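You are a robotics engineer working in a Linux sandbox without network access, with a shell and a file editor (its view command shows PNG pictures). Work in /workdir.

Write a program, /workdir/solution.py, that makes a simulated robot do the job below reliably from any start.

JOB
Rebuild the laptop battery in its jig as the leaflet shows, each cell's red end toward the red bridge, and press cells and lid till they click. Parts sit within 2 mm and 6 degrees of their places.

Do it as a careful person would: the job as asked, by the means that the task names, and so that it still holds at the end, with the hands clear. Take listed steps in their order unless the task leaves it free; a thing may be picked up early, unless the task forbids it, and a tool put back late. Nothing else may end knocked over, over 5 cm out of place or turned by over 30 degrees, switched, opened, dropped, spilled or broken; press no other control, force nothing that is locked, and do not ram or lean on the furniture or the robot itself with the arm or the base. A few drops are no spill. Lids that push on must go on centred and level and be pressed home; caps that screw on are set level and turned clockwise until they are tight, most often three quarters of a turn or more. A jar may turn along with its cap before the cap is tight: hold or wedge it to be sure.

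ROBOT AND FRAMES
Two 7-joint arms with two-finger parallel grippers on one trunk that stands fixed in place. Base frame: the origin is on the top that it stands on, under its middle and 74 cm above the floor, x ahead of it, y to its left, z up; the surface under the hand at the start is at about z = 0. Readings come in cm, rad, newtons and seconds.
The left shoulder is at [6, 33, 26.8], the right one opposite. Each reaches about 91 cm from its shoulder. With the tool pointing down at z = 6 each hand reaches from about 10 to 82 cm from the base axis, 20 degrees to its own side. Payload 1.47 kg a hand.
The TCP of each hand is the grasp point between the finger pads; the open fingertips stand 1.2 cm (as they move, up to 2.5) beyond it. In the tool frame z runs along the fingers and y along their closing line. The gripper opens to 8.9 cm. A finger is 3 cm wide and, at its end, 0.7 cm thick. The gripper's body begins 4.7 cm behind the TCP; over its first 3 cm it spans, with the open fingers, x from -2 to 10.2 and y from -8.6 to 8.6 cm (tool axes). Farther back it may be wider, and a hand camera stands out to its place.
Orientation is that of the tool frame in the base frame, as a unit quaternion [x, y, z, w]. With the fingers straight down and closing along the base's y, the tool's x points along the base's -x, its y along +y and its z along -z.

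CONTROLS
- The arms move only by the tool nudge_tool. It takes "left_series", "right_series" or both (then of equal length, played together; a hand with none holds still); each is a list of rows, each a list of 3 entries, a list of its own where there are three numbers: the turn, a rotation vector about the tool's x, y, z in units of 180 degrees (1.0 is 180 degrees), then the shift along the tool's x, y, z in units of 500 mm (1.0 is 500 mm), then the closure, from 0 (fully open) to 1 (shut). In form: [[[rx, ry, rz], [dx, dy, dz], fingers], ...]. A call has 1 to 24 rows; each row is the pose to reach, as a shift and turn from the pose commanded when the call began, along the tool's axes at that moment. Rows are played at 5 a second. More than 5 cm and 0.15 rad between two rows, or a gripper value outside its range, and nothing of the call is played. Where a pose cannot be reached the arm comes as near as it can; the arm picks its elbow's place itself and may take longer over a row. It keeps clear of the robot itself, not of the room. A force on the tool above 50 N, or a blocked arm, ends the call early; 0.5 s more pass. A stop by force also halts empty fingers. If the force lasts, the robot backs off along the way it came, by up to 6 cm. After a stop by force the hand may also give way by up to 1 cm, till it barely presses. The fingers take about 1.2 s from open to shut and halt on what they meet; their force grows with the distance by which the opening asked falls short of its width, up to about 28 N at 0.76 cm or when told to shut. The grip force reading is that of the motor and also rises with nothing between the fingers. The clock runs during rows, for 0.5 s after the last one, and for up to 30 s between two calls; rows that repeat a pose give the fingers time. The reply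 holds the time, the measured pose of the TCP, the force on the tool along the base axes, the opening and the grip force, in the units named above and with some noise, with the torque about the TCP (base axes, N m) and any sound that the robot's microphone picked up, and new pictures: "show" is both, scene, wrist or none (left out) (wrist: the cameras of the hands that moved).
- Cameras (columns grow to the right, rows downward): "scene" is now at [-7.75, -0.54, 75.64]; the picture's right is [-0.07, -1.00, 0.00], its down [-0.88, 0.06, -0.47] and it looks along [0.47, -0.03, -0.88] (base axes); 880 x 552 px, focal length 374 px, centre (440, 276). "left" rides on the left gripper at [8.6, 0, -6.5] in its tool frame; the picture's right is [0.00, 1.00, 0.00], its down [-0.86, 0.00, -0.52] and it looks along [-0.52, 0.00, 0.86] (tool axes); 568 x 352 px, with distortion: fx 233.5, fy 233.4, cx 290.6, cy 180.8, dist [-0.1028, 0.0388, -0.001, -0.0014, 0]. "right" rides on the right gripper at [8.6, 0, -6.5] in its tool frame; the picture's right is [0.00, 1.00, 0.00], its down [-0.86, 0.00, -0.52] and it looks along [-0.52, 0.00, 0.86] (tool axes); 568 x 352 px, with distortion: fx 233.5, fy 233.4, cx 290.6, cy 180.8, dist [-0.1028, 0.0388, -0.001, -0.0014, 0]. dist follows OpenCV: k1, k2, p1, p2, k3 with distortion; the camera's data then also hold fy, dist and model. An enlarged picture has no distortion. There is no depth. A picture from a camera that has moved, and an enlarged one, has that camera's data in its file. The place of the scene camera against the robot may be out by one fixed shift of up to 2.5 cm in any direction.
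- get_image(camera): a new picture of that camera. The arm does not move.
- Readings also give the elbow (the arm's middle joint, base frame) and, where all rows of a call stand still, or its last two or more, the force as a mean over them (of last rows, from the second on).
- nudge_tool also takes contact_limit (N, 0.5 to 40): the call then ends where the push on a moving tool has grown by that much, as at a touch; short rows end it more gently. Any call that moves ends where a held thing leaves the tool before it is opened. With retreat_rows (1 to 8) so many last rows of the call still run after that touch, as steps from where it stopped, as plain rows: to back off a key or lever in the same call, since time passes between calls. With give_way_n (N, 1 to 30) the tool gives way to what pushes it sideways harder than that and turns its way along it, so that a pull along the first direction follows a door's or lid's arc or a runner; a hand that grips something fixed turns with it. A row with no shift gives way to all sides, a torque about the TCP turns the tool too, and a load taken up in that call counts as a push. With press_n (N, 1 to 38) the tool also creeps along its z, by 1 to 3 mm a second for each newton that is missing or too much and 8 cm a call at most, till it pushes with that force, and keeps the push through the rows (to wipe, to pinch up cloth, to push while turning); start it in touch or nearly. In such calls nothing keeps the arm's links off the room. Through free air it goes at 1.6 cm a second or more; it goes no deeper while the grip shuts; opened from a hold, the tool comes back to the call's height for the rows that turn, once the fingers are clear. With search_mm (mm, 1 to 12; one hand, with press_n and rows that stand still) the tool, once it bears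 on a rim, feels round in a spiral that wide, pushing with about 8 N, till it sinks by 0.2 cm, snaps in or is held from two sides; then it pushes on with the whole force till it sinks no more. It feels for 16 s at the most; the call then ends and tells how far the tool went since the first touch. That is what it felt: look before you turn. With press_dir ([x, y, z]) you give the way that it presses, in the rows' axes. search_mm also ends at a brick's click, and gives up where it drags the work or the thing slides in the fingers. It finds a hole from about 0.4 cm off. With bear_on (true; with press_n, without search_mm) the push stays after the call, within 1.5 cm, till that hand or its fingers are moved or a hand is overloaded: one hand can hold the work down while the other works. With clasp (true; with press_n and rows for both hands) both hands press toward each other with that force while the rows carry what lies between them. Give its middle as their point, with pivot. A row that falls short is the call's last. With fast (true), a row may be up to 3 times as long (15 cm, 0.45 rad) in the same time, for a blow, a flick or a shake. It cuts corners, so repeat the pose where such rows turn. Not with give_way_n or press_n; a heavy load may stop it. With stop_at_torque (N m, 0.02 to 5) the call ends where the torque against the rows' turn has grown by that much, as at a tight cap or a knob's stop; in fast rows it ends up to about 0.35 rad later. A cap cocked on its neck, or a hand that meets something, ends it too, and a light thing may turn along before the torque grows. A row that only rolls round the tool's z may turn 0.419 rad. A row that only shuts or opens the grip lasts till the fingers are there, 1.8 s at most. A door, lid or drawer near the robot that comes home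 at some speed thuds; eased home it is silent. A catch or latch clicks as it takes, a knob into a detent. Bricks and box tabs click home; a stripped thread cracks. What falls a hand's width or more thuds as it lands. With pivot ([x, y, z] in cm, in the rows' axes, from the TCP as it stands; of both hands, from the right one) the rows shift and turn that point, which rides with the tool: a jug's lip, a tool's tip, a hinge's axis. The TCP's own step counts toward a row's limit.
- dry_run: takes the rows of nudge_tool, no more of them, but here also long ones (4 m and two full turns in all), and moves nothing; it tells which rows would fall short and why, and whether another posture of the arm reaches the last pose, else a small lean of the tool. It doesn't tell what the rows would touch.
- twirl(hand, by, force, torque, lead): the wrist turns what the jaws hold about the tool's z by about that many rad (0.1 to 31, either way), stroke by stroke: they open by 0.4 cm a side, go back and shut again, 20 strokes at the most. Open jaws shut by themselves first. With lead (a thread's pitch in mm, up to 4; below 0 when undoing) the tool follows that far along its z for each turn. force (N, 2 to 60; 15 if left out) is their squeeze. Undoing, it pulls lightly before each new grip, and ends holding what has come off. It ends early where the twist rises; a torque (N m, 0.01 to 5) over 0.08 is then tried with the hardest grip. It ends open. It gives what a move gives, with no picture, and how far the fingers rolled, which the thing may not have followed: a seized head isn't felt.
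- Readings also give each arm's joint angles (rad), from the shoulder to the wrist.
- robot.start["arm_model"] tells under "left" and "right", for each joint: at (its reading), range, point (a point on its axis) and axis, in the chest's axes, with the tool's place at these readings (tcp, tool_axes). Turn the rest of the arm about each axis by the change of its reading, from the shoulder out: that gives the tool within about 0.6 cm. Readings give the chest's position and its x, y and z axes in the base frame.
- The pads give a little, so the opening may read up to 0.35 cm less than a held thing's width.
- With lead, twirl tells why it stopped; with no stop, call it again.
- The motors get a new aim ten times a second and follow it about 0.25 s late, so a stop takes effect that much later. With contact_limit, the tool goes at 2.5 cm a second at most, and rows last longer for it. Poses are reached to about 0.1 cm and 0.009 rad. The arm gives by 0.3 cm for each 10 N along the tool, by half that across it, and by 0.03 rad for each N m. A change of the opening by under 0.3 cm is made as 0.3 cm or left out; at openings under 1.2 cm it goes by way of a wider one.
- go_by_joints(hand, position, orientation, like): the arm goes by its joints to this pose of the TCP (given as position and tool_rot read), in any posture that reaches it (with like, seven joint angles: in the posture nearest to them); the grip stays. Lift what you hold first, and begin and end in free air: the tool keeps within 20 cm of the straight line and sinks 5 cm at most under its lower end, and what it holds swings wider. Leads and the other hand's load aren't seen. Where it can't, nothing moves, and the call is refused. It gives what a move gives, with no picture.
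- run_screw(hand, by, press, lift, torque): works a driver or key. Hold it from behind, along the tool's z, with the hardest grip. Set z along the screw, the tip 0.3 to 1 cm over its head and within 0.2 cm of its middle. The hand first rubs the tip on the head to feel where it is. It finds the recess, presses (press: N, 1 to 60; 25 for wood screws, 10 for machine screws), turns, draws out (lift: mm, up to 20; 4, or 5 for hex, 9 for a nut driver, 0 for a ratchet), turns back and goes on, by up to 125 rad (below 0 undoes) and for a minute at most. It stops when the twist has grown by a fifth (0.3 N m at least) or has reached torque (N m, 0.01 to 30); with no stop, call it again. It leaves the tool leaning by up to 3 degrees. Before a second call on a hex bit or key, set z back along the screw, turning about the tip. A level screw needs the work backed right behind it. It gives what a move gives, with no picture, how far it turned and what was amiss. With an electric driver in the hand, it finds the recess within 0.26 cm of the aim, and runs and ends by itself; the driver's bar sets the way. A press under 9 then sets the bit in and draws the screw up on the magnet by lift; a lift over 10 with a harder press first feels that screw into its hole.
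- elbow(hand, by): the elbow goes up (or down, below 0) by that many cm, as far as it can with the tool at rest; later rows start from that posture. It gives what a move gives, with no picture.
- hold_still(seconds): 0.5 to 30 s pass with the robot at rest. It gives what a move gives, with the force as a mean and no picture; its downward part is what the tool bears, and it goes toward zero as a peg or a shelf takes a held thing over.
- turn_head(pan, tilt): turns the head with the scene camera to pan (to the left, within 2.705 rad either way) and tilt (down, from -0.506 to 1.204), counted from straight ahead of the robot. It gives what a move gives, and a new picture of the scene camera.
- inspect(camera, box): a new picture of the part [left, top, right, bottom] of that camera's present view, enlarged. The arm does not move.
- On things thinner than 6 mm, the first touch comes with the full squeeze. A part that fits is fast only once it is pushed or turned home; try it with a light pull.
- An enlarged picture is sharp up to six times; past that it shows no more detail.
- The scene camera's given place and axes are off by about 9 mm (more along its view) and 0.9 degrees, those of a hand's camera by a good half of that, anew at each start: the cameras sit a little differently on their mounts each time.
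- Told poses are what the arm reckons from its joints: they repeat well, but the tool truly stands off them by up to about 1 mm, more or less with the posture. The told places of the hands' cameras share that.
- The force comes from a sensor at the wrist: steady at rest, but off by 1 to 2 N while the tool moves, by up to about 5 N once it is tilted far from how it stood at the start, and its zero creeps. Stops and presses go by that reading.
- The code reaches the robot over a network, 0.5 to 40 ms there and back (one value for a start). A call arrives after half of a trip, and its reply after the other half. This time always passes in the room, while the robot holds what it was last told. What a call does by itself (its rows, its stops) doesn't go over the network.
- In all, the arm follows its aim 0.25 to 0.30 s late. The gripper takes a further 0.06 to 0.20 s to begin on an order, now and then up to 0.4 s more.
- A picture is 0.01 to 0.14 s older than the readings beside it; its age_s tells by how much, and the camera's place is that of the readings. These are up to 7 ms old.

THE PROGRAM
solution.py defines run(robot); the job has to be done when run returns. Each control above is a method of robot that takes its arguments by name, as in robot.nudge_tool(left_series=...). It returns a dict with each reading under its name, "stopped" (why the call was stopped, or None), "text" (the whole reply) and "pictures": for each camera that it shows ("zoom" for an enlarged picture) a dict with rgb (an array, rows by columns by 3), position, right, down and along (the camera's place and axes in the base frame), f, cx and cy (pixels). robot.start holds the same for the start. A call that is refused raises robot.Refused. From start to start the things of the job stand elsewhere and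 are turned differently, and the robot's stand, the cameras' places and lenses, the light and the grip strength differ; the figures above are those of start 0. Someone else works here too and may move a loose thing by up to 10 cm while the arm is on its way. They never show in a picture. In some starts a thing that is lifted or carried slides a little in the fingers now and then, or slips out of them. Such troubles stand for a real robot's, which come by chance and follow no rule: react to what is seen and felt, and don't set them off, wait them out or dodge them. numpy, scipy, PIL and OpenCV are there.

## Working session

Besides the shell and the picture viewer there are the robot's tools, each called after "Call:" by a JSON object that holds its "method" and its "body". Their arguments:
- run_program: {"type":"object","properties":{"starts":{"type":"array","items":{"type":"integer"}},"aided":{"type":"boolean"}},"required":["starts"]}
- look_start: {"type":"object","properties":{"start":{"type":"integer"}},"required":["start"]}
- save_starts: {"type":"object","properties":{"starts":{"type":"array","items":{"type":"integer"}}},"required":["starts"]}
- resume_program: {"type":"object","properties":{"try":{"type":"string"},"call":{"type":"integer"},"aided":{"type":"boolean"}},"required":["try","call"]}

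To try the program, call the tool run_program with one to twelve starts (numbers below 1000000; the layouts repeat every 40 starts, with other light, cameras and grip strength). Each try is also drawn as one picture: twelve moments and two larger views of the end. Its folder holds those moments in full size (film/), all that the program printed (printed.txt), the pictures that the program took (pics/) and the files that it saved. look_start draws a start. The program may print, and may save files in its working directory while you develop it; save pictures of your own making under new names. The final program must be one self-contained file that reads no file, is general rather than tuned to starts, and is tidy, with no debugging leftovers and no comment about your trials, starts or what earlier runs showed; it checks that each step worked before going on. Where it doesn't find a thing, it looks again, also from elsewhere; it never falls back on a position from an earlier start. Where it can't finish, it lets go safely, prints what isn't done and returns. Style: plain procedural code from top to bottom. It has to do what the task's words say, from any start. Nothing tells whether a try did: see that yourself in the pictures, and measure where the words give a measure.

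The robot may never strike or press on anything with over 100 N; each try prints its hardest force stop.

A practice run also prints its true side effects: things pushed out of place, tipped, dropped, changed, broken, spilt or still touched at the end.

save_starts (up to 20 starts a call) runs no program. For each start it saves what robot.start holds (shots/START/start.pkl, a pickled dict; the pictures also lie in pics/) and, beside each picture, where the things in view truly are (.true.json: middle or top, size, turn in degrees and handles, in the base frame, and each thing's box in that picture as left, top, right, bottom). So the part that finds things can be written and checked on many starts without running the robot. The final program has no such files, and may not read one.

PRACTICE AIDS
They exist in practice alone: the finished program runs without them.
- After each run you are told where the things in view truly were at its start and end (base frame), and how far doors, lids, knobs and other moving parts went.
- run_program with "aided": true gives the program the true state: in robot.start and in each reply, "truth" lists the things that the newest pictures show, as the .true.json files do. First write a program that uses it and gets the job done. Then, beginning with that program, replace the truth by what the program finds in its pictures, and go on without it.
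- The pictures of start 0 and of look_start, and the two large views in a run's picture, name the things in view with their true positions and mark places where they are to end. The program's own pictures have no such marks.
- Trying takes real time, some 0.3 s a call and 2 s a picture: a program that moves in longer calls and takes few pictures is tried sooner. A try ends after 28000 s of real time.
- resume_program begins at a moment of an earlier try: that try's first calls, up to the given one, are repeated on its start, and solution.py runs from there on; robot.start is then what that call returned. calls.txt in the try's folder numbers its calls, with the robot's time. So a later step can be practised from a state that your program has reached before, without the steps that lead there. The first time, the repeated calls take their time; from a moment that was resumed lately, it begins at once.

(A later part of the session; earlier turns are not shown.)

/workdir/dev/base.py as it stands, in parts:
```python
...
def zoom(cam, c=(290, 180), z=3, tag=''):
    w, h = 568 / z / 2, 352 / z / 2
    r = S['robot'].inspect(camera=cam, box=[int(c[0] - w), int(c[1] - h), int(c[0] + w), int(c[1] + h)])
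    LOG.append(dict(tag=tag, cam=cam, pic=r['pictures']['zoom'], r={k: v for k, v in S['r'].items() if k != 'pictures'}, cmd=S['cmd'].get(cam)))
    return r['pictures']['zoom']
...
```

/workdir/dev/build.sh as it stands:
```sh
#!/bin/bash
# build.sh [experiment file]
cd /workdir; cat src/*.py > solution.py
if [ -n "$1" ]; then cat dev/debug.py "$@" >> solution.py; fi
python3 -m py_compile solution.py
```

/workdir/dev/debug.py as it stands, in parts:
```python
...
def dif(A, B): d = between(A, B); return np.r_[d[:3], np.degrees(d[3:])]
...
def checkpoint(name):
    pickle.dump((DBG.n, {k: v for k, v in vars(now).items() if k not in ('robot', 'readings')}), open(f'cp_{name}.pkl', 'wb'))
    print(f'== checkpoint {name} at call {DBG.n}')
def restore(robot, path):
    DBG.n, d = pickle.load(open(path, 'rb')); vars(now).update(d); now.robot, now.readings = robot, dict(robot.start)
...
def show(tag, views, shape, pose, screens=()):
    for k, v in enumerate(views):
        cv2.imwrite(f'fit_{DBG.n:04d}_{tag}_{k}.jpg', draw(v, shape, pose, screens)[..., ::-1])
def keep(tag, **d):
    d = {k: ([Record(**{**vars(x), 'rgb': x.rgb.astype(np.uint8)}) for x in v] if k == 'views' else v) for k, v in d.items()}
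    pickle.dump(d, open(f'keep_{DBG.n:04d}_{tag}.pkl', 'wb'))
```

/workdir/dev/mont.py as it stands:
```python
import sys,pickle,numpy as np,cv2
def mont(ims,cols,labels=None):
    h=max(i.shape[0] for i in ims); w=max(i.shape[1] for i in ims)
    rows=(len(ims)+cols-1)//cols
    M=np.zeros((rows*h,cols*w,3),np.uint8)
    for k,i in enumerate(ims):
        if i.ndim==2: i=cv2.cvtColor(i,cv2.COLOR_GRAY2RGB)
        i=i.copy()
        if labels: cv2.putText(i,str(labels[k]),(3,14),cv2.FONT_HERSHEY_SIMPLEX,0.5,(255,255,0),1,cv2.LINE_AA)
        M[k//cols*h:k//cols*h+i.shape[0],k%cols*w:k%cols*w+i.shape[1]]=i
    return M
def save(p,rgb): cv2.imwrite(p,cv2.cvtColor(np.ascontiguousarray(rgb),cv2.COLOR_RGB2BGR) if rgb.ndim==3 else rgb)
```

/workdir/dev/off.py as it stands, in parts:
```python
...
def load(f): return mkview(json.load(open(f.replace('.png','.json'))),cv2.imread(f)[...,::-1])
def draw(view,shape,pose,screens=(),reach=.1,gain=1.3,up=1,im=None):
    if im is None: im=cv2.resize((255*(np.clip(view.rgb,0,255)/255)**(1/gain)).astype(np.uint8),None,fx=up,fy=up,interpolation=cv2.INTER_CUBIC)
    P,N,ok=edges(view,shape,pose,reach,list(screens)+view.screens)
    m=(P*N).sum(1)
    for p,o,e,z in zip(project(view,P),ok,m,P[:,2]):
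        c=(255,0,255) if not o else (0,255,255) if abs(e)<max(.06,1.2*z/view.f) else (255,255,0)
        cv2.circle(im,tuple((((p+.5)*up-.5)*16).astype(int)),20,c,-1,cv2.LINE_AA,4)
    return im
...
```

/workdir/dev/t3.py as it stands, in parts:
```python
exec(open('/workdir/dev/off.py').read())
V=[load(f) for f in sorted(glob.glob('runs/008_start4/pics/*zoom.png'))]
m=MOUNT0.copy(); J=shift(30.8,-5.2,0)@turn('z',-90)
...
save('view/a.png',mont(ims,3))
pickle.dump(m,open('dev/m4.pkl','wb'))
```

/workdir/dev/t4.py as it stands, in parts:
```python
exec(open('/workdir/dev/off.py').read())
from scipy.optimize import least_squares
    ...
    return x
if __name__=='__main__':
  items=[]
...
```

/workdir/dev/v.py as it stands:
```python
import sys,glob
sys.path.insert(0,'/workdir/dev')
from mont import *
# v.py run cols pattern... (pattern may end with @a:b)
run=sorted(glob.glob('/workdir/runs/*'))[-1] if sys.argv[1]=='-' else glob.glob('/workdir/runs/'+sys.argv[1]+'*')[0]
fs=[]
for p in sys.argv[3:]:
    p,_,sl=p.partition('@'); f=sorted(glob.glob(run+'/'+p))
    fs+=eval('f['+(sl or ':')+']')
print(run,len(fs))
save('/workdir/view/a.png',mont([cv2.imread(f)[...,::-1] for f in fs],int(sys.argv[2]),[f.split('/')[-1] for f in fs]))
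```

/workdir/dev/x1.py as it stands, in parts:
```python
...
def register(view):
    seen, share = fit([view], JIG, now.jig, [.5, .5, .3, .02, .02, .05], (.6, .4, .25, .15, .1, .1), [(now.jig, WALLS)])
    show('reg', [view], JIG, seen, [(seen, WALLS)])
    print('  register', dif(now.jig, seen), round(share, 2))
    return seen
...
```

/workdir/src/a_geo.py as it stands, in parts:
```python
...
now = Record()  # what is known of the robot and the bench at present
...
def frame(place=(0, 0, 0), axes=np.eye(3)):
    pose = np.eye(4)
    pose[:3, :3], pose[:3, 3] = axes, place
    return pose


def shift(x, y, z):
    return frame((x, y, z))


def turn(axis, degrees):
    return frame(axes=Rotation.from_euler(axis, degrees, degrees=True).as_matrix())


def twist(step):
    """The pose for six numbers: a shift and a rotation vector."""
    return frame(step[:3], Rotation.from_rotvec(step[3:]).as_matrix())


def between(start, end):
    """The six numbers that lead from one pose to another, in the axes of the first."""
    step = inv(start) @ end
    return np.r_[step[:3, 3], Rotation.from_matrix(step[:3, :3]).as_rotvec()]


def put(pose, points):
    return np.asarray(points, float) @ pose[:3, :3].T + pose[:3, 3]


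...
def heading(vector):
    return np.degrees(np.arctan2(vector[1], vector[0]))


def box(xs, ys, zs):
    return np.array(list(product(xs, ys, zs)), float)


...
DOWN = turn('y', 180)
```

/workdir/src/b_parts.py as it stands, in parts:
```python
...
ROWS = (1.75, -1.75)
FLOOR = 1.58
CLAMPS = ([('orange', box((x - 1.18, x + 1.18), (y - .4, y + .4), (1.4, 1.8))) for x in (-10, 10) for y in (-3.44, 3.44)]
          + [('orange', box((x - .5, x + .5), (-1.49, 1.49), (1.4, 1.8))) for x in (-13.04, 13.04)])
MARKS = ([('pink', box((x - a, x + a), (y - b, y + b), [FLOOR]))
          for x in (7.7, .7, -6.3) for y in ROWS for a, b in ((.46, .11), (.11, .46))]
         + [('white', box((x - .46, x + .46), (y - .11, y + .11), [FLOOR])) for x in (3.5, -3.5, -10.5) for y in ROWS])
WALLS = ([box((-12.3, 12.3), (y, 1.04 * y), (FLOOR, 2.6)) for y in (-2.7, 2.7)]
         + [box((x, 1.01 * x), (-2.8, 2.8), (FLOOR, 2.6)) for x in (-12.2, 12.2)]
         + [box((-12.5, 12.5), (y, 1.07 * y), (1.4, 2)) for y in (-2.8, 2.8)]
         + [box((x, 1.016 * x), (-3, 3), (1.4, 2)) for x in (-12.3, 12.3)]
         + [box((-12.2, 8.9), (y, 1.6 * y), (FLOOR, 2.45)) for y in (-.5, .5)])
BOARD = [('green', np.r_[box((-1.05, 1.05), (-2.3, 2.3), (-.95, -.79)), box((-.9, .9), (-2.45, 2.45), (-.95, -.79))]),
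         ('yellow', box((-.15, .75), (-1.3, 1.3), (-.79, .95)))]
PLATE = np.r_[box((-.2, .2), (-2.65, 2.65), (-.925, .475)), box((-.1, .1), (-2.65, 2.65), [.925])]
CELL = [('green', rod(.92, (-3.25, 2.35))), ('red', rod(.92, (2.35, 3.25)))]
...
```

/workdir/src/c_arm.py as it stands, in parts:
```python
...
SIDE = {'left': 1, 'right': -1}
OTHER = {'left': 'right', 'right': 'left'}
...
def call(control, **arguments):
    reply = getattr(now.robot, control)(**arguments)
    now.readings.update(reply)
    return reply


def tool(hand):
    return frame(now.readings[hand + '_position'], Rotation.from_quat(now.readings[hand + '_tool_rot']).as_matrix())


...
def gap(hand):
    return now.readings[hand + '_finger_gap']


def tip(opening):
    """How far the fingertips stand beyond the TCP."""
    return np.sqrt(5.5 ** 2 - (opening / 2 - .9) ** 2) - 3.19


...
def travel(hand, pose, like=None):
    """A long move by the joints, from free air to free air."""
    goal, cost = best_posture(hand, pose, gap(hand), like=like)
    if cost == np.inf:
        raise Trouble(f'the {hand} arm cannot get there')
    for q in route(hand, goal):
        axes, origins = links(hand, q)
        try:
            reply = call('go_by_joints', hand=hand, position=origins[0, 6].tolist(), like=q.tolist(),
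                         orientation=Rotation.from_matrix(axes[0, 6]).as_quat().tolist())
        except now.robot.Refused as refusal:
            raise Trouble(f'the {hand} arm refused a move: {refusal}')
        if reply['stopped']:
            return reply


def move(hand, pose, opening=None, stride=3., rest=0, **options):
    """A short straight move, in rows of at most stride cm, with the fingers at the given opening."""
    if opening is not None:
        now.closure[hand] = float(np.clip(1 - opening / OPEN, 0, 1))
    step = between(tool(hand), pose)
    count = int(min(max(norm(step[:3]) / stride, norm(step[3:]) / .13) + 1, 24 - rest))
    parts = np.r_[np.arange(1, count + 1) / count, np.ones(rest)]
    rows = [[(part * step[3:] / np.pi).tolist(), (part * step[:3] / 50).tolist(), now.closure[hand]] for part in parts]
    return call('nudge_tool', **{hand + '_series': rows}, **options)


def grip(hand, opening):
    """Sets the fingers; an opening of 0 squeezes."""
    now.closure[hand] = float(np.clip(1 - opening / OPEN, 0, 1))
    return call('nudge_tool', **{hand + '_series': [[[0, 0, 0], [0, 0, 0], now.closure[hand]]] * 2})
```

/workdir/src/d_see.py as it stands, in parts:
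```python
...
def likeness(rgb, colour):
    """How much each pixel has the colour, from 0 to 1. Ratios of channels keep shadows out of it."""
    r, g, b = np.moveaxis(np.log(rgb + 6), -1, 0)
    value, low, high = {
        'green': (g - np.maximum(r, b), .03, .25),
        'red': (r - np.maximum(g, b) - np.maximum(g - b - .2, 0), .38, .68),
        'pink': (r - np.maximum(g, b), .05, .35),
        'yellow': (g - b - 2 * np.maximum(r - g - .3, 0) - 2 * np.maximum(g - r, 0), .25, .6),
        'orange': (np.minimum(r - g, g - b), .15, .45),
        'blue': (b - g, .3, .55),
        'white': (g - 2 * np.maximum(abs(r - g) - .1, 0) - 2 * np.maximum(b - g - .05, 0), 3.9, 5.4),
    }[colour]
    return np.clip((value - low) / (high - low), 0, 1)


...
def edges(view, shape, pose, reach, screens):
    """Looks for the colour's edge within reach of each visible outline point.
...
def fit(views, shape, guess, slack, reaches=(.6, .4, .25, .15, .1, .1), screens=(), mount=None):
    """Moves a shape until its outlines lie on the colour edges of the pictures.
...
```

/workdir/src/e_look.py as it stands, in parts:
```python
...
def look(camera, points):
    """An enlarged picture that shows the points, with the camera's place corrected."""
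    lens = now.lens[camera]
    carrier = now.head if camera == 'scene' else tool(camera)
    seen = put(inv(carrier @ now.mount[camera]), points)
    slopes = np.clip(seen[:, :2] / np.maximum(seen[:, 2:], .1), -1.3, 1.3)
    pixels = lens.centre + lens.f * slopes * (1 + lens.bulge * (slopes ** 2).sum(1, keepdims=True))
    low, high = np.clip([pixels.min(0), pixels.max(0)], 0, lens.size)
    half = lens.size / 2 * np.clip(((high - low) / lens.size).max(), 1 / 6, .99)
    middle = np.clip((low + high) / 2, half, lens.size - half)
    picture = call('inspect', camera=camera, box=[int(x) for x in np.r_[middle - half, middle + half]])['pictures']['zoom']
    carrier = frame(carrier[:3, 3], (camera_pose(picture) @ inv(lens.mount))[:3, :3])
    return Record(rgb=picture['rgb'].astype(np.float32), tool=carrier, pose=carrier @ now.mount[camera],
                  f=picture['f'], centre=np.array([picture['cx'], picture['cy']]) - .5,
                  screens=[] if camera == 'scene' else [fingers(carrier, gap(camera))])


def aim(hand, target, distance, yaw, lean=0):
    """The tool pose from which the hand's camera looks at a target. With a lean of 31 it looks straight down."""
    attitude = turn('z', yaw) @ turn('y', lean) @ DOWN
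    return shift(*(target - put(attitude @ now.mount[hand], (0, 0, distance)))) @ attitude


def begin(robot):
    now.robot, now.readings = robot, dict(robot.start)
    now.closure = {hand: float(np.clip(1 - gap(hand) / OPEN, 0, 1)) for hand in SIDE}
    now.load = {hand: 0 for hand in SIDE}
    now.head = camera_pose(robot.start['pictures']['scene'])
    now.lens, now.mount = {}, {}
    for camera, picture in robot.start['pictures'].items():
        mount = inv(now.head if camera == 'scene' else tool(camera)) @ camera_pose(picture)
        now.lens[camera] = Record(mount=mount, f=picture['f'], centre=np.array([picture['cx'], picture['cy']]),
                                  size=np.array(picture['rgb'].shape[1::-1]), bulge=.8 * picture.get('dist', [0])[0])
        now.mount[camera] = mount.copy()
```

```bash
cd /workdir && python3 - <<'E'
s=open('src/c_arm.py').read()
s=s.replace("""        if reply['stopped']:
            return reply

""","""        now.aimed[hand] = tool(hand) if reply['stopped'] else frame(origins[0, 6], axes[0, 6])
        if reply['stopped']:
            return reply

""")
s=s.replace("""    step = between(tool(hand), pose)
""","""    start = now.aimed[hand]
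    step = between(start, pose)
""")
s=s.replace("""    return call('nudge_tool', **{hand + '_series': rows}, **options)
""","""    reply = call('nudge_tool', **{hand + '_series': rows}, **options)
    if reply['stopped']:
        done = between(start, tool(hand))[:3] @ step[:3] / max(step[:3] @ step[:3], 1e-6)
        pose = start @ twist(np.clip(done, 0, 1) * step)
    now.aimed[hand] = pose if norm(between(pose, tool(hand))[:3]) < 1.5 else tool(hand)
    return reply
""")
open('src/c_arm.py','w').write(s)
s=open('src/e_look.py').read()
s=s.replace("    now.load =","    now.aimed = {hand: tool(hand) for hand in SIDE}\n    now.load =")
open('src/e_look.py','w').write(s)
s=open('dev/x1.py').read()
open('dev/xlib.py','w').write(s[:s.index('def run')]+'''
def sound(r): return [l for l in r['text'].split('\\n') if 'sound' in l.lower() or 'click' in l.lower() or 'thud' in l.lower()]
def around(T, shape, m=.8):
    c = np.vstack([c for _, c in shape]); return put(T, box(*zip(c.min(0) - m, c.max(0) + m)))
def pick(hand, shape, B, G, opening, slack):
    grip(hand, opening)
    travel(hand, shift(0, 0, 6) @ B @ G @ shift(-5, 0, 0)); v1 = look(hand, around(B, shape, 1.2))
    move(hand, shift(0, 0, 4) @ B @ G); v2 = look(hand, around(B, shape))
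    B2, share = fit([v1, v2], shape, B, slack); print('found', dif(B, B2), round(share, 2)); show('b', [v1, v2], shape, B2); B = B2
    move(hand, shift(0, 0, 2) @ B @ G)
    r = move(hand, B @ G, stride=.5, contact_limit=3); print('err', dif(B @ G, tool(hand)), r['stopped'])
    grip(hand, 0); print('gap', gap(hand))
    H = inv(tool(hand)) @ B
    move(hand, shift(0, 0, 6) @ B @ G)
    return H
def measure(hand, shape, H, seat, slack=[.5, .5, .5, .2, .2, .2]):
    B = tool(hand) @ H
    u = (inv(now.jig) @ seat)[0, 3]
    area = put(now.jig, box((max(u - 8, -14), min(u + 8, 14)), (-4.2, 4.2), (1.5, 5)))
    va = look(hand, area); Ja = register(va)
    vb = look(OTHER[hand], area); vb.screens += va.screens; Jb = register(vb)
    keep('hover', views=[va, vb], B=B, H=H, jig=now.jig)
    va.pose = now.jig @ inv(Ja) @ va.pose; vb.pose = now.jig @ inv(Jb) @ vb.pose
    B2, share = fit([va, vb], shape, now.jig @ inv(Ja) @ B, slack); print('held', dif(now.jig @ inv(Ja) @ B, B2), round(share, 2))
    show('h', [va, vb], shape, B2)
    return Ja @ inv(now.jig) @ seat @ inv(B2) @ now.jig @ inv(Ja) @ va.tool
def lower(hand, P, limit=4, top=1.3):
    move(hand, shift(0, 0, top) @ P)
    r = move(hand, shift(0, 0, -.3) @ P, stride=.15, contact_limit=limit)
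    print('lower', dif(P, tool(hand)), now.readings[hand + '_contact_force'], bool(r['stopped']), sound(r))
''')
E
cat > dev/x3.py <<'E'
def run(robot):
    restore(robot, '/workdir/runs/009_start4/cp_cal.pkl'); now.aimed = {h: tool(h) for h in SIDE}
    h = 'right'
    H = pick(h, BOARD, shift(46.9, -26, 2.55), shift(.3, 0, .95 - .6 + tip(.9)) @ turn('z', -90) @ DOWN, 2.2, [1, 1, 1, .5, .5, .5])
    seat = now.jig @ shift(10.9, 0, 1.55 + .95)
    travel(h, shift(0, 0, 5) @ seat @ inv(H)); move(h, shift(0, 0, 1.4) @ seat @ inv(H))
    P = measure(h, BOARD, H, seat); lower(h, P)
    grip(h, 1.7); move(h, shift(0, 0, 6) @ P)
    for colour, x, u, offs in (('red', 40, 9.1, [0]), ('blue', 25.6, -11.9, [0]), ('white', 35.2, 2.1, [(0, .3), (0, .2), (0, .1), (0, -.1), (0, -.2), (.1, 0), (.2, 0), (-.2, 0), (.3, 0), 0]), ('white', 30.4, -4.9, [0])):
        shape = [(colour, PLATE)]
        H = pick(h, shape, shift(x, -26.7, 1.62), shift(0, 0, .925 - .7 + tip(.4)) @ turn('z', -90) @ DOWN, 1.8, [1, 1, .3, .02, .02, .2])
        seat = now.jig @ shift(u, 0, 1.55 + .925)
        travel(h, shift(0, 0, 5) @ seat @ inv(H)); move(h, shift(0, 0, 1.5) @ seat @ inv(H))
        P = measure(h, shape, H, seat)
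        for o in offs:
            print(o, end=' ')
            Q = shift(*(now.jig[:3, :2] @ (o or (0, 0)))) @ P
            lower(h, Q)
            if o: move(h, shift(0, 0, 1.4) @ now.aimed[h] if tool(h)[2, 3] < P[2, 3] + .5 else shift(0, 0, 1.5) @ Q)
        grip(h, 1.3); move(h, shift(0, 0, 6) @ P)
        v = [look(h, around(seat, shape, 2)), look('left', around(seat, shape, 2))]
        B, share = fit(v, shape, seat, [.5, .5, .5, .2, .2, .2], screens=[(now.jig, WALLS)]); print('seated', dif(seat, B), share); show('s', v, shape, B, [(now.jig, WALLS)])
    checkpoint('bridges')
E
dev/build.sh dev/xlib.py dev/x3.py
```

```text
(no output)
```

Call:
{"method": "resume_program", "body": {"try": "009_start4", "call": 21}}

```text
start 4: the program ran to its end; ended at 159 s after 129 calls; force stops 0; side effects: none; picture: runs/011_start4/film.png
truly, at the start (base frame, cm): protection board middle [46.9, -26.0, 2.6], turned 0.0 degrees; blue contact bridge middle [25.6, -26.7, 1.6], turned 0.0 degrees; white contact bridge middle [30.4, -26.7, 1.6], turned 0.0 degrees; white contact bridge middle [35.2, -26.7, 1.6], turned 0.0 degrees; red contact bridge middle [40.0, -26.7, 1.6], turned 0.0 degrees; round cell middle [29.7, 21.6, 1.5], turned 87.0 degrees; round cell middle [22.4, 14.8, 1.9], turned -80.0 degrees; round cell middle [13.6, 24.3, 0.9], turned -57.0 degrees; round cell middle [47.7, 39.7, 0.9], turned -21.0 degrees; round cell middle [47.9, 18.9, 0.9], turned 95.0 degrees; round cell middle [39.0, 15.3, 1.7], turned -107.0 degrees; battery lid middle [36.4, -36.4, 1.5], turned 0.0 degrees; pack parts tray middle [36.4, -31.9, 0.8], turned -90.0 degrees; battery shell middle [30.8, -5.2, 2.0], turned -90.0 degrees; cell tray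 middle [33.8, 21.8, 1.0], turned -90.0 degrees; pack jig middle [30.8, -5.2, 1.0], turned -90.0 degrees
truly, at the end (base frame, cm): protection board middle [30.8, -16.1, 2.6], turned -90.0 degrees; blue contact bridge middle [30.8, 6.7, 2.6], turned -90.0 degrees; white contact bridge middle [30.8, -0.4, 2.6], turned -90.0 degrees; white contact bridge middle [30.8, -7.4, 2.6], turned -90.0 degrees; red contact bridge middle [30.8, -14.4, 2.6], turned -90.0 degrees; round cell middle [29.7, 21.6, 1.5], turned 87.0 degrees; round cell middle [22.4, 14.8, 1.9], turned -80.0 degrees; round cell middle [13.6, 24.3, 0.9], turned -57.0 degrees; round cell middle [47.7, 39.7, 0.9], turned -21.0 degrees; round cell middle [47.9, 18.9, 0.9], turned 95.0 degrees; round cell middle [39.0, 15.3, 1.7], turned -107.0 degrees; battery lid middle [36.4, -36.4, 1.5], turned 0.0 degrees; battery shell middle [30.8, -5.3, 2.0], turned -90.0 degrees; pack jig middle [30.8, -5.2, 1.0], turned -90.0 degrees; cell tray middle [33.8, 21.8, 1.0], turned -90.0 degrees; battery leaflet middle [62.8, -5.2, 13.3], turned -90.0 degrees
] 0.92
err [-0.009 -0.032  0.051  0.202 -0.058  0.269] None
gap 0.4
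  register [-0.003 -0.024  0.022  0.296  0.06   0.038] 0.85
  register [ 0.068 -0.111 -0.031 -0.081  0.187 -0.09 ] 0.8
held [-0.057  0.008 -0.089  0.077 -2.626 -0.054] 0.98
0 lower [ 0.045  0.011 -0.029 -0.064  0.166 -0.006] [0.3, 0.0, -0.1] True []
seated [ 0.08  -0.056  0.001 -0.048 -0.555 -0.156] 0.9147286821705426
found [ 0.077  0.055  0.077  0.054 -0.017  0.124] 0.75
err [ 0.027  0.004 -0.043  0.017 -0.054  0.124] None
gap 0.4
  register [-0.006  0.029  0.048  0.397  0.219 -0.007] 0.89
  register [ 0.065 -0.137 -0.005 -0.088  0.157 -0.103] 0.84
held [-0.031  0.018  0.087  0.335 -2.475 -0.082] 0.73
0 lower [-0.014  0.008 -0.118 -0.048  0.06  -0.091] [-0.1, -0.3, 0.4] True []
seated [-0.054 -0.076  0.179  0.122  0.885  0.094] 0.8854166666666666
found [ 0.09   0.085  0.02   0.014 -0.069  0.194] 0.94
err [-0.015  0.023 -0.04  -0.174  0.228 -0.13 ] None
gap 0.4
  register [ 0.04  -0.036 -0.015  0.03   0.14  -0.061] 0.79
  register [ 0.086 -0.11  -0.006 -0.109  0.33  -0.128] 0.72
held [-0.002 -0.066 -0.058 -0.291  0.449 -0.152] 0.46
(0, 0.3) lower [ 0.041 -0.034 -0.937  0.037  0.135 -0.195] [0.1, -0.3, 0.3] True []
(0, 0.2) lower [ 0.021 -0.044 -0.928  0.037  0.135 -0.195] [-0.3, -0.3, 0.4] True []
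(0, 0.1) lower [-0.04  -0.015 -0.848  0.037  0.135 -0.195] [-0.3, -0.3, 0.0] True []
(0, -0.1) lower [ 0.034 -0.    -0.037  0.037  0.135 -0.195] [0.2, -0.6, 0.5] True []
(0, -0.2) lower [ 0.054 -0.02  -0.067  0.037  0.135 -0.195] [-0.1, -0.1, 0.6] True []
(0.1, 0) lower [ 0.1   -0.014 -0.917  0.037  0.135 -0.195] [-0.2, -0.5, 0.4] True []
(0.2, 0) lower [ 0.101 -0.014 -0.937  0.037  0.135 -0.195] [-0.2, -0.3, 0.5] True []
(-0.2, 0) lower [ 0.051 -0.025 -0.927  0.037  0.135 -0.195] [0.0, -0.4, 0.1] True []
(0.3, 0) lower [ 0.111 -0.034 -0.937  0.037  0.135 -0.195] [0.0, -0.5, 0.2] True []
0 lower [ 0.01  -0.065 -0.818 -0.078  0.134 -0.195] [-0.2, -0.4, -0.3] True []
seated [ 0.065 -0.125  0.041 -0.021 -0.994 -0.267] 0.6268656716417911
found [ 0.047  0.035 -0.029  0.012 -0.127  0.25 ] 0.92
err [ 0.025 -0.001  0.011 -0.035 -0.011 -0.155] None
gap 0.4
  register [ 0.066 -0.003  0.01   0.41   0.161 -0.045] 0.79
  register [ 0.102 -0.132 -0.003  0.087  0.321 -0.086] 0.6
held [-0.017 -0.     0.015  0.013  0.089  0.116] 0.41
0 lower [ 0.033 -0.017 -0.136 -0.194  0.113 -0.089] [-0.3, -0.4, 0.4] True []
seated [ 0.069 -0.064  0.088 -0.079  0.098 -0.076] 0.6616541353383458
== checkpoint bridges at call 150
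```

```bash
cd /workdir && python3 dev/v.py - 3 'fit*_h_*jpg@2:8' 'fit*_s_*jpg@-2:' 'fit*_b_*jpg@6:7'
```

```text
/workdir/runs/011_start4 9
```

View /workdir/view/a.png

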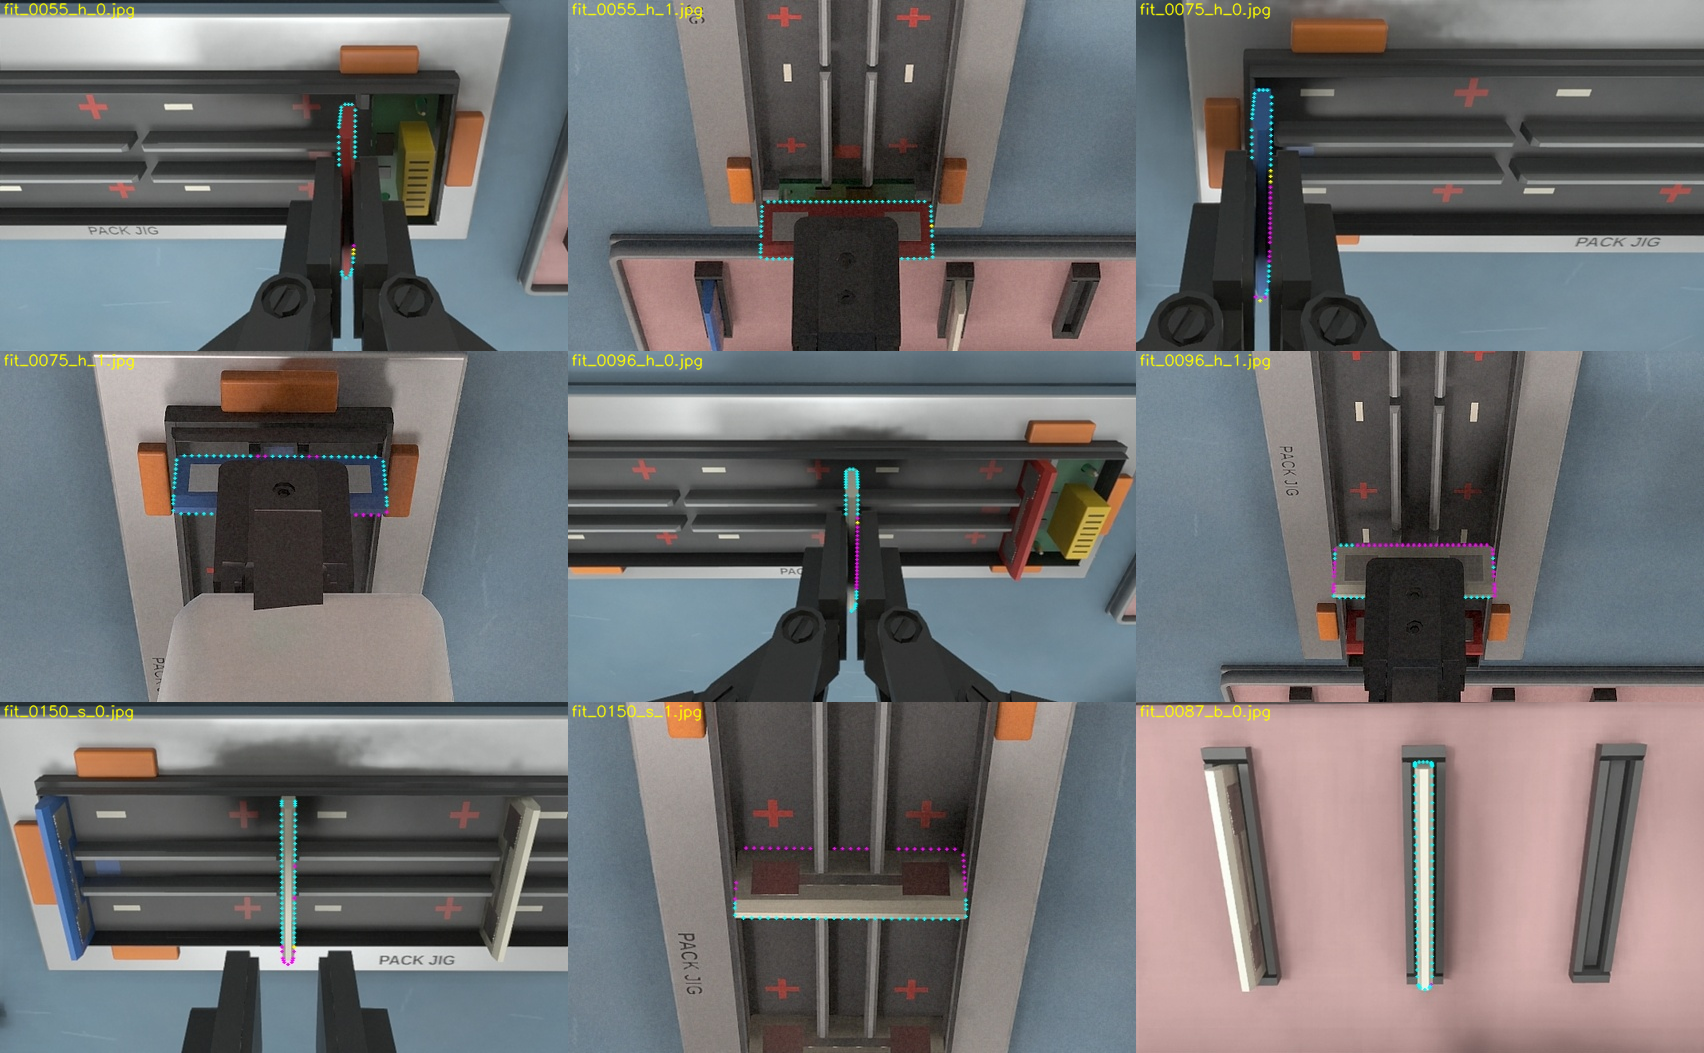

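```bash
cd /workdir && sed -i 's/^FLOOR = 1.58/FLOOR = 1.6/' src/b_parts.py && python3 - <<'E'
s=open('/workdir/src/d_see.py').read()
s=s.replace("""        'white': (g - 2 * np.maximum(abs(r - g) - .1, 0) - 2 * np.maximum(b - g - .05, 0), 3.9, 5.4),
""","""        'white': (g - 2 * np.maximum(abs(r - g) - .1, 0) - 2 * np.maximum(b - g - .05, 0), 3.9, 5.4),
        'cream': (g + 3 * np.minimum(g - b, .2) - 3 * np.maximum(abs(r - g) - .08, 0), 4.2, 5.4),
""")
open('/workdir/src/d_see.py','w').write(s)
E
cat > dev/t6.py <<'E'
exec(open('/workdir/dev/off.py').read())
JIG=CLAMPS+MARKS
def dif(A, B): d = between(A, B); return np.r_[d[:3], np.degrees(d[3:])]
def mdims(items,make,x0,slack,iters=4):
    x=np.array(x0,float)
    for it in range(iters):
        A=[];b=[]
        for k,(vs,T,col) in enumerate(items):
            T,_=fit(vs,make(x,col),T,slack,reaches=(.3,.15,.1)); items[k]=(vs,T,col)
            JJ=[];JP=[];M=[]
            for v in vs:
                P,N,ok=edges(v,make(x,col),T,.2 if it==0 else .1,v.screens)
                to=inv(T)@v.pose; X=put(to,P); n=N@to[:3,:3].T; m=(P*N).sum(1)
                c0=np.vstack([c for _,c in make(x,col)]); near=norm(X[:,None]-c0,axis=2)
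                J=[]
                for i in range(len(x)):
                    d=x.copy(); d[i]+=1e-3; dc=(np.vstack([c for _,c in make(d,col)])-c0)/1e-3
                    J.append((dc[near.argmin(1)]*n).sum(1))
                w=ok/(1+(m/(.1 if it==0 else .03))**2)
                JJ.append(np.array(J).T*w[:,None]);JP.append(np.c_[n,np.cross(X,n)]*w[:,None]);M.append(m*w)
            J=np.r_[np.vstack(JJ),np.zeros((6,len(x)))];Jp=np.r_[np.vstack(JP),np.diag(.05/np.array(slack))];m=np.r_[np.concatenate(M),np.zeros(6)]
            Pj=lambda y:y-Jp@np.linalg.lstsq(Jp,y,rcond=None)[0]
            A.append(Pj(J));b.append(Pj(m))
        A=np.vstack(A);b=np.concatenate(b)
        x-=np.linalg.solve(A.T@A+np.eye(len(x))*.3,A.T@b)
    print(x,b.std())
    return x
def held(f,blur=0):
    d=pickle.load(open(f,'rb')); Js=[]
    for v in d['views']:
        v.rgb=v.rgb.astype(np.float32)
        if blur: v.rgb=cv2.GaussianBlur(v.rgb,(0,0),blur)
        J,s=fit([v],JIG,d['jig'],[.5,.5,.3,.02,.02,.05],screens=[(d['jig'],WALLS)]); Js.append(J)
    va,vb=d['views']; vb.pose=Js[0]@inv(Js[1])@vb.pose
    return d['views'],d['B'],Js[0]
if __name__=='__main__':
  fs=sorted(glob.glob('runs/011_start4/keep*hover.pkl'))
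  K=[held(f,.7) for f in fs]
  def make(x,col):
    a,l,lo,hi,c,t=x
    return [(col,np.r_[box((-a,a),(-l,l),(-lo,c)),box((-t,t),(-l,l),[hi])])]
  x=mdims([(K[1][0],K[1][1],'red'),(K[2][0],K[2][1],'blue')],make,[.2,2.65,.925,.925,.475,.1],[.5,.5,.5,.2,.001,.01])
  def mb(x,col):
    a,l,c0,c1,cl,h=x
    return [('green', np.r_[box((-a, a), (.15-l, l-.15), (-.95, -.79)), box((.15-a, a-.15), (-l, l), (-.95, -.79))]),('yellow', box((c0, c1), (-cl, cl), (-.79, h)))]
  V=[load(f) for f in sorted(glob.glob('runs/008_start4/pics/*zoom.png'))]; m=pickle.load(open('dev/m4.pkl','rb'))
  for v in V: v.pose=v.tool@m
  mdims([(K[0][0],K[0][1],0)]+[([v],shift(47,-26,2.6),0) for v in V[6:9]],mb,[1.05,2.45,-.15,.75,1.3,.95],[.5,.5,.5,.2,.2,.2])
  ims=[]
  for (vs,B,J),col in zip(K[1:],('red','blue','cream','cream')):
    for use in (vs,vs[:1],vs[1:]):
      T,s=fit(use,make(x,col),B,[.1,.5,.5,.2,.005,.01]); print(col,dif(B,T),round(s,2),put(inv(J),T[:3,3]))
      if use is vs and col=='cream': ims+=[draw(v,make(x,col),T,up=1.5) for v in vs]
  save('view/a.png',mont(ims,2))
E
python3 dev/t6.py
```

```text
[0.204 2.657 0.88  0.913 0.44  0.083] 0.008329075252833131
[ 1.061  2.463 -0.142  0.761  1.292  0.901] 0.00603764004494678
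red [-0.057  0.005 -0.11  -0.038 -0.011 -0.241] 0.86 [ 9.034 -0.01   3.862]
red [-0.055  0.128  0.035  1.99  -0.024 -0.213] 0.7 [9.035 0.114 4.006]
red [-0.025  0.004 -0.126  0.06   0.009 -0.002] 0.98 [ 9.066 -0.012  3.846]
blue [-0.014  0.01   0.032  0.447 -0.022  0.055] 0.86 [-11.966   0.03    3.911]
blue [-0.022  0.031 -0.012 -0.114 -0.015 -0.102] 0.68 [-11.974   0.051   3.866]
blue [ 0.02   0.011 -0.001  0.318 -0.01   0.044] 0.79 [-11.932   0.031   3.877]
cream [-0.005 -0.067 -0.056 -0.494  0.023 -0.165] 0.66 [ 2.028 -0.043  3.957]
cream [-0.004  0.055  0.152 -2.575  0.014 -0.142] 0.68 [2.027 0.078 4.165]
cream [-0.025 -0.07  -0.04  -0.342  0.02   0.006] 0.66 [ 2.008 -0.046  3.973]
cream [-0.024  0.01   0.051 -0.076 -0.008  0.009] 0.6 [-5.016  0.057  4.01 ]
cream [-0.027  0.069  0.125 -0.039 -0.009 -0.033] 0.68 [-5.019  0.116  4.083]
cream [ 0.004  0.005  0.031 -0.066 -0.001 -0.004] 0.5 [-4.988  0.051  3.99 ]
```

View /workdir/view/a.png

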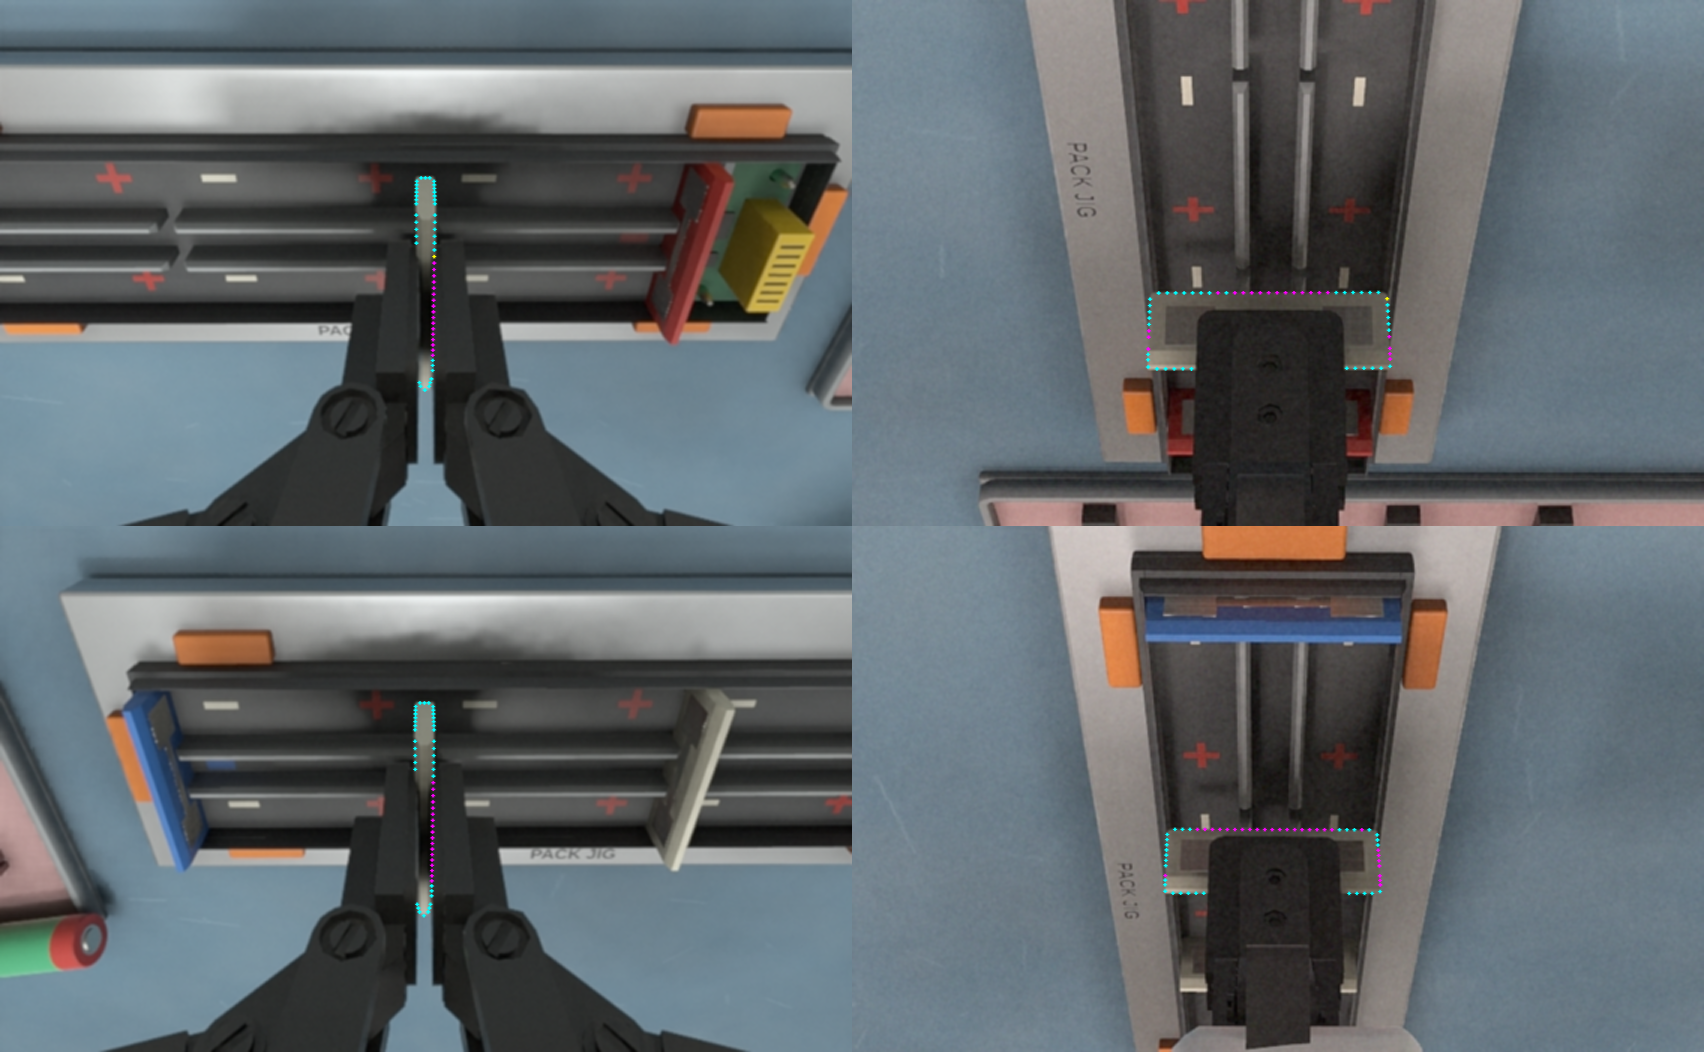

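```bash
cd /workdir && python3 - <<'E'
s=open('src/b_parts.py').read()
i=s.index("BOARD = "); j=s.index("CELL = ")
s=s[:i]+"""BOARD = [('green', np.r_[box((-1.06, 1.06), (-2.3, 2.3), (-.925, -.765)), box((-.9, .9), (-2.46, 2.46), (-.925, -.765))]),
         ('yellow', box((-.15, .75), (-1.3, 1.3), (-.765, .925)))]
PLATE = np.r_[box((-.2, .2), (-2.65, 2.65), (-.9, .43)), box((-.09, .09), (-2.65, 2.65), [.9])]
"""+s[j:]
open('src/b_parts.py','w').write(s)
s=open('src/e_look.py').read()
s=s.replace("rgb=picture['rgb'].astype(np.float32),","rgb=cv2.GaussianBlur(picture['rgb'].astype(np.float32), (0, 0), .7),")
open('src/e_look.py','w').write(s)
E
cat > dev/x4.py <<'E'
def press(h, p, yaw, limit=38):
    P = shift(*p) @ shift(0, 0, tip(0)) @ turn('z', yaw) @ DOWN
    move(h, shift(0, 0, 3) @ P); grip(h, .1)
    move(h, shift(0, 0, 1) @ P)
    r = move(h, shift(0, 0, -.5) @ P, stride=.2, contact_limit=3); print('touch', dif(P, tool(h))[:3], r['stopped'] is not None, sound(r))
    for n in (8, 16, 24, 32):
        r = move(h, now.aimed[h], rest=5, press_n=n); print(n, dif(P, tool(h))[:3], now.readings[h + '_contact_force'], sound(r), r['text'].split('\n')[-1][:150])
    move(h, shift(0, 0, 5) @ P)
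def run(robot):
    restore(robot, '/workdir/runs/011_start4/cp_bridges.pkl')
    now.aimed = {h: tool(h) for h in SIDE}
    h = 'left'
    move('right', shift(0, 0, 5) @ tool('right'))
    travel('right', aim('right', put(now.jig, (0, 0, 3)), 45, -240, -25))
    cells = [((47.9, 18.9, .92), 95, 0), ((47.7, 39.7, .92), -21, 0), ((29.7, 21.6, 1.5), 87, 0)]
    for (c, yaw, _), u in zip(cells, (5.6, -1.4, -8.4)):
        B = shift(*c) @ turn('z', yaw)
        G = shift(0, 0, tip(1.84) - .45) @ (turn('z', 180) if yaw > 90 or yaw < 0 else np.eye(4)) @ DOWN
        if yaw < 0: G = G @ turn('z', 180)
        H = pick(h, CELL, B, G, 3.2, [1, 1, .5, .001, .1, .3])
        seat = now.jig @ shift(u, 1.75, 2.52)
        travel(h, shift(0, 0, 6) @ seat @ inv(H)); move(h, shift(0, 0, 2.2) @ seat @ inv(H))
        P = measure(h, CELL, H, seat, [.5, .1, .5, .001, .2, .02])
        lower(h, P, top=2.1)
        r = grip(h, 2.5); print(sound(r)); move(h, shift(0, 0, 5) @ P)
        def check():
            v = [look(h, around(seat, CELL, 2)), look('right', around(seat, CELL, 2))]
            B, share = fit(v, CELL, seat, [.5, .5, .5, .001, .2, .2], screens=[(now.jig, WALLS)]); print('seated', dif(seat, B), share); show('s', v, CELL, B, [(now.jig, WALLS)])
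        check()
        press(h, put(seat, (0, 0, .92)), heading(-P[:3, 0]))
        check()
    checkpoint('row')
E
dev/build.sh dev/xlib.py dev/x4.py
```

```text
(no output)
```

Call:
{"method": "resume_program", "body": {"try": "011_start4", "call": 150}}

```text
start 4: the program ran to its end; ended at 271 s after 96 calls; force stops 0; side effects: none; picture: runs/012_start4/film.png
truly, at the start (base frame, cm): protection board middle [46.9, -26.0, 2.6], turned 0.0 degrees; blue contact bridge middle [25.6, -26.7, 1.6], turned 0.0 degrees; white contact bridge middle [30.4, -26.7, 1.6], turned 0.0 degrees; white contact bridge middle [35.2, -26.7, 1.6], turned 0.0 degrees; red contact bridge middle [40.0, -26.7, 1.6], turned 0.0 degrees; round cell middle [29.7, 21.6, 1.5], turned 87.0 degrees; round cell middle [22.4, 14.8, 1.9], turned -80.0 degrees; round cell middle [13.6, 24.3, 0.9], turned -57.0 degrees; round cell middle [47.7, 39.7, 0.9], turned -21.0 degrees; round cell middle [47.9, 18.9, 0.9], turned 95.0 degrees; round cell middle [39.0, 15.3, 1.7], turned -107.0 degrees; battery lid middle [36.4, -36.4, 1.5], turned 0.0 degrees; pack parts tray middle [36.4, -31.9, 0.8], turned -90.0 degrees; battery shell middle [30.8, -5.2, 2.0], turned -90.0 degrees; cell tray middle [33.8, 21.8, 1.0], turned -90.0 degrees; pack jig middle [30.8, -5.2, 1.0], turned -90.0 degrees
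truly, at the end (base frame, cm): protection board middle [30.8, -16.2, 2.6], turned -90.0 degrees; blue contact bridge middle [30.9, 6.6, 2.6], turned -89.0 degrees; white contact bridge middle [30.8, -0.3, 2.6], turned -90.0 degrees; white contact bridge middle [30.9, -7.5, 3.0], turned -90.0 degrees; red contact bridge middle [30.8, -14.4, 2.6], turned -90.0 degrees; round cell middle [32.6, 3.1, 2.6], turned -90.0 degrees; round cell middle [22.4, 14.8, 1.9], turned -80.0 degrees; round cell middle [13.6, 24.3, 0.9], turned -57.0 degrees; round cell middle [32.6, -3.9, 2.6], turned -90.0 degrees; round cell middle [47.5, 18.8, 0.9], turned 96.0 degrees; round cell middle [39.0, 15.3, 1.7], turned -107.0 degrees; battery lid middle [36.4, -36.4, 1.5], turned 0.0 degrees; battery shell middle [30.9, -5.3, 2.0], turned -90.0 degrees; pack jig middle [30.8, -5.2, 1.0], turned -90.0 degrees; cell tray middle [33.8, 21.8, 1.0], turned -90.0 degrees; pack parts tray middle [36.4, -31.9, 0.8], turned -90.0 degrees
.087 -0.083 -0.126  0.15  -0.105  0.047] 0.57
held [ 0.  0.  0. -0.  0. -0.] 0
lower [ 0.073 -0.083  0.245 -0.109  0.215 -0.086] [0.1, 0.0, 0.2] False []
[]
seated [  0.53    0.37    0.398   0.108 -14.374   6.22 ] 0.05627705627705628
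touch [ 0.077 -0.048  0.526] False []
8 [ 0.127 -0.078  1.506] [-2.4, 3.6, 9.3] [] head pan, tilt: [0.014, 1.098]
16 [ 0.127 -0.108  1.506] [-2.6, 6.2, 15.2] [] head pan, tilt: [0.014, 1.098]
24 [ 0.137 -0.128  1.536] [-4.9, 10.4, 23.8] [] head pan, tilt: [0.014, 1.098]
32 [ 0.137 -0.148  1.546] [-7.3, 14.3, 32.3] [] head pan, tilt: [0.014, 1.098]
seated [ 0.119  0.158 -0.099 -0.106 15.     4.221] 0.08441558441558442
found [ 0.049  0.011 -0.152 -0.     2.881  0.459] 0.8
err [-0.022 -0.077  0.024  0.069  0.019  0.081] None
gap 1.76
  register [ 0.214 -0.076 -0.026  0.153  0.161 -0.104] 0.48
  register [ 0.313  0.087  0.03   0.157 -0.244  0.157] 0.43
held [-0.135 -0.07   0.167 -0.    -0.157  0.126] 0.62
lower [ 0.007  0.07  -0.89  -0.088 -0.111 -0.163] [0.5, 0.6, 0.8] True []
[]
seated [ 0.219 -0.038 -0.136  0.    -0.65  -0.095] 0.6023391812865497
touch [-0.047  0.032 -0.164] True []
8 [-0.107  0.052 -0.184] [-0.8, 2.8, 7.9] [] heard: snap
16 [-0.107  0.062 -0.164] [-3.1, 5.6, 16.1] [] head pan, tilt: [0.014, 1.098]
24 [-0.117  0.072 -0.154] [-5.9, 9.5, 25.2] [] head pan, tilt: [0.014, 1.098]
32 [-0.117  0.072 -0.144] [-8.0, 12.0, 32.1] [] head pan, tilt: [0.014, 1.098]
seated [ 0.018 -0.015 -0.128 -0.     0.771 -0.59 ] 0.5504587155963303
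found [ 0.016  0.01  -0.409  0.    -3.25   0.191] 0.74
err [-0.002 -0.035 -0.212 -0.005 -0.074  0.029] stopped in row 4 (left hand): the force on the tool changed by as much as was asked; the commanded pose now lies on the row's line, as far along as the tool got
gap 1.76
  register [ 0.148 -0.017 -0.057  0.097  0.318  0.313] 0.5
  register [ 0.119  0.011 -0.132  0.438 -0.095  0.169] 0.39
held [ 0.002 -0.051  0.342 -0.     4.792  0.129] 0.54
lower [-0.046  0.052 -0.851  0.092 -0.073 -0.183] [0.6, -0.3, -0.1] True []
[]
seated [ 0.112 -0.135 -0.14  -0.    -0.68   0.058] 0.6294117647058823
touch [ 0.023  0.055 -0.184] True []
8 [-0.067  0.135 -0.224] [-0.2, 0.5, 6.1] [] heard: snap
16 [-0.077  0.185 -0.204] [-2.6, 4.2, 15.6] [] head pan, tilt: [0.014, 1.098]
24 [-0.077  0.225 -0.194] [-4.2, 7.6, 24.6] [] head pan, tilt: [0.014, 1.098]
32 [-0.167  0.255 -0.184] [-6.7, 10.1, 32.0] [] head pan, tilt: [0.014, 1.098]
seated [ 0.134 -0.007 -0.139 -0.001 -0.685  0.245] 0.5
== checkpoint row at call 246
```

```bash
cd /workdir && head -8 runs/012_start4/printed.txt; python3 dev/v.py - 3 'fit*_b_*jpg' 'fit*_h_*jpg@2:6' 'fit*_s_*jpg@-2:'
```

```text
found [-0.201 -0.046 -0.317 -0.    -0.406 -0.048] 0.78
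err [-0.053 -0.01  -0.997 -0.021  0.08   0.008] stopped in row 5 (left hand): the force on the tool changed by as much as was asked; the commanded pose now lies on the row's line, as far along as the tool got
gap 1.68
  register [ 0.143 -0.198 -0.057  0.24  -0.184  0.271] 0.71
  register [ 0.087 -0.083 -0.126  0.15  -0.105  0.047] 0.57
held [ 0.  0.  0. -0.  0. -0.] 0
lower [ 0.073 -0.083  0.245 -0.109  0.215 -0.086] [0.1, 0.0, 0.2] False []
[]
/workdir/runs/012_start4 12
```

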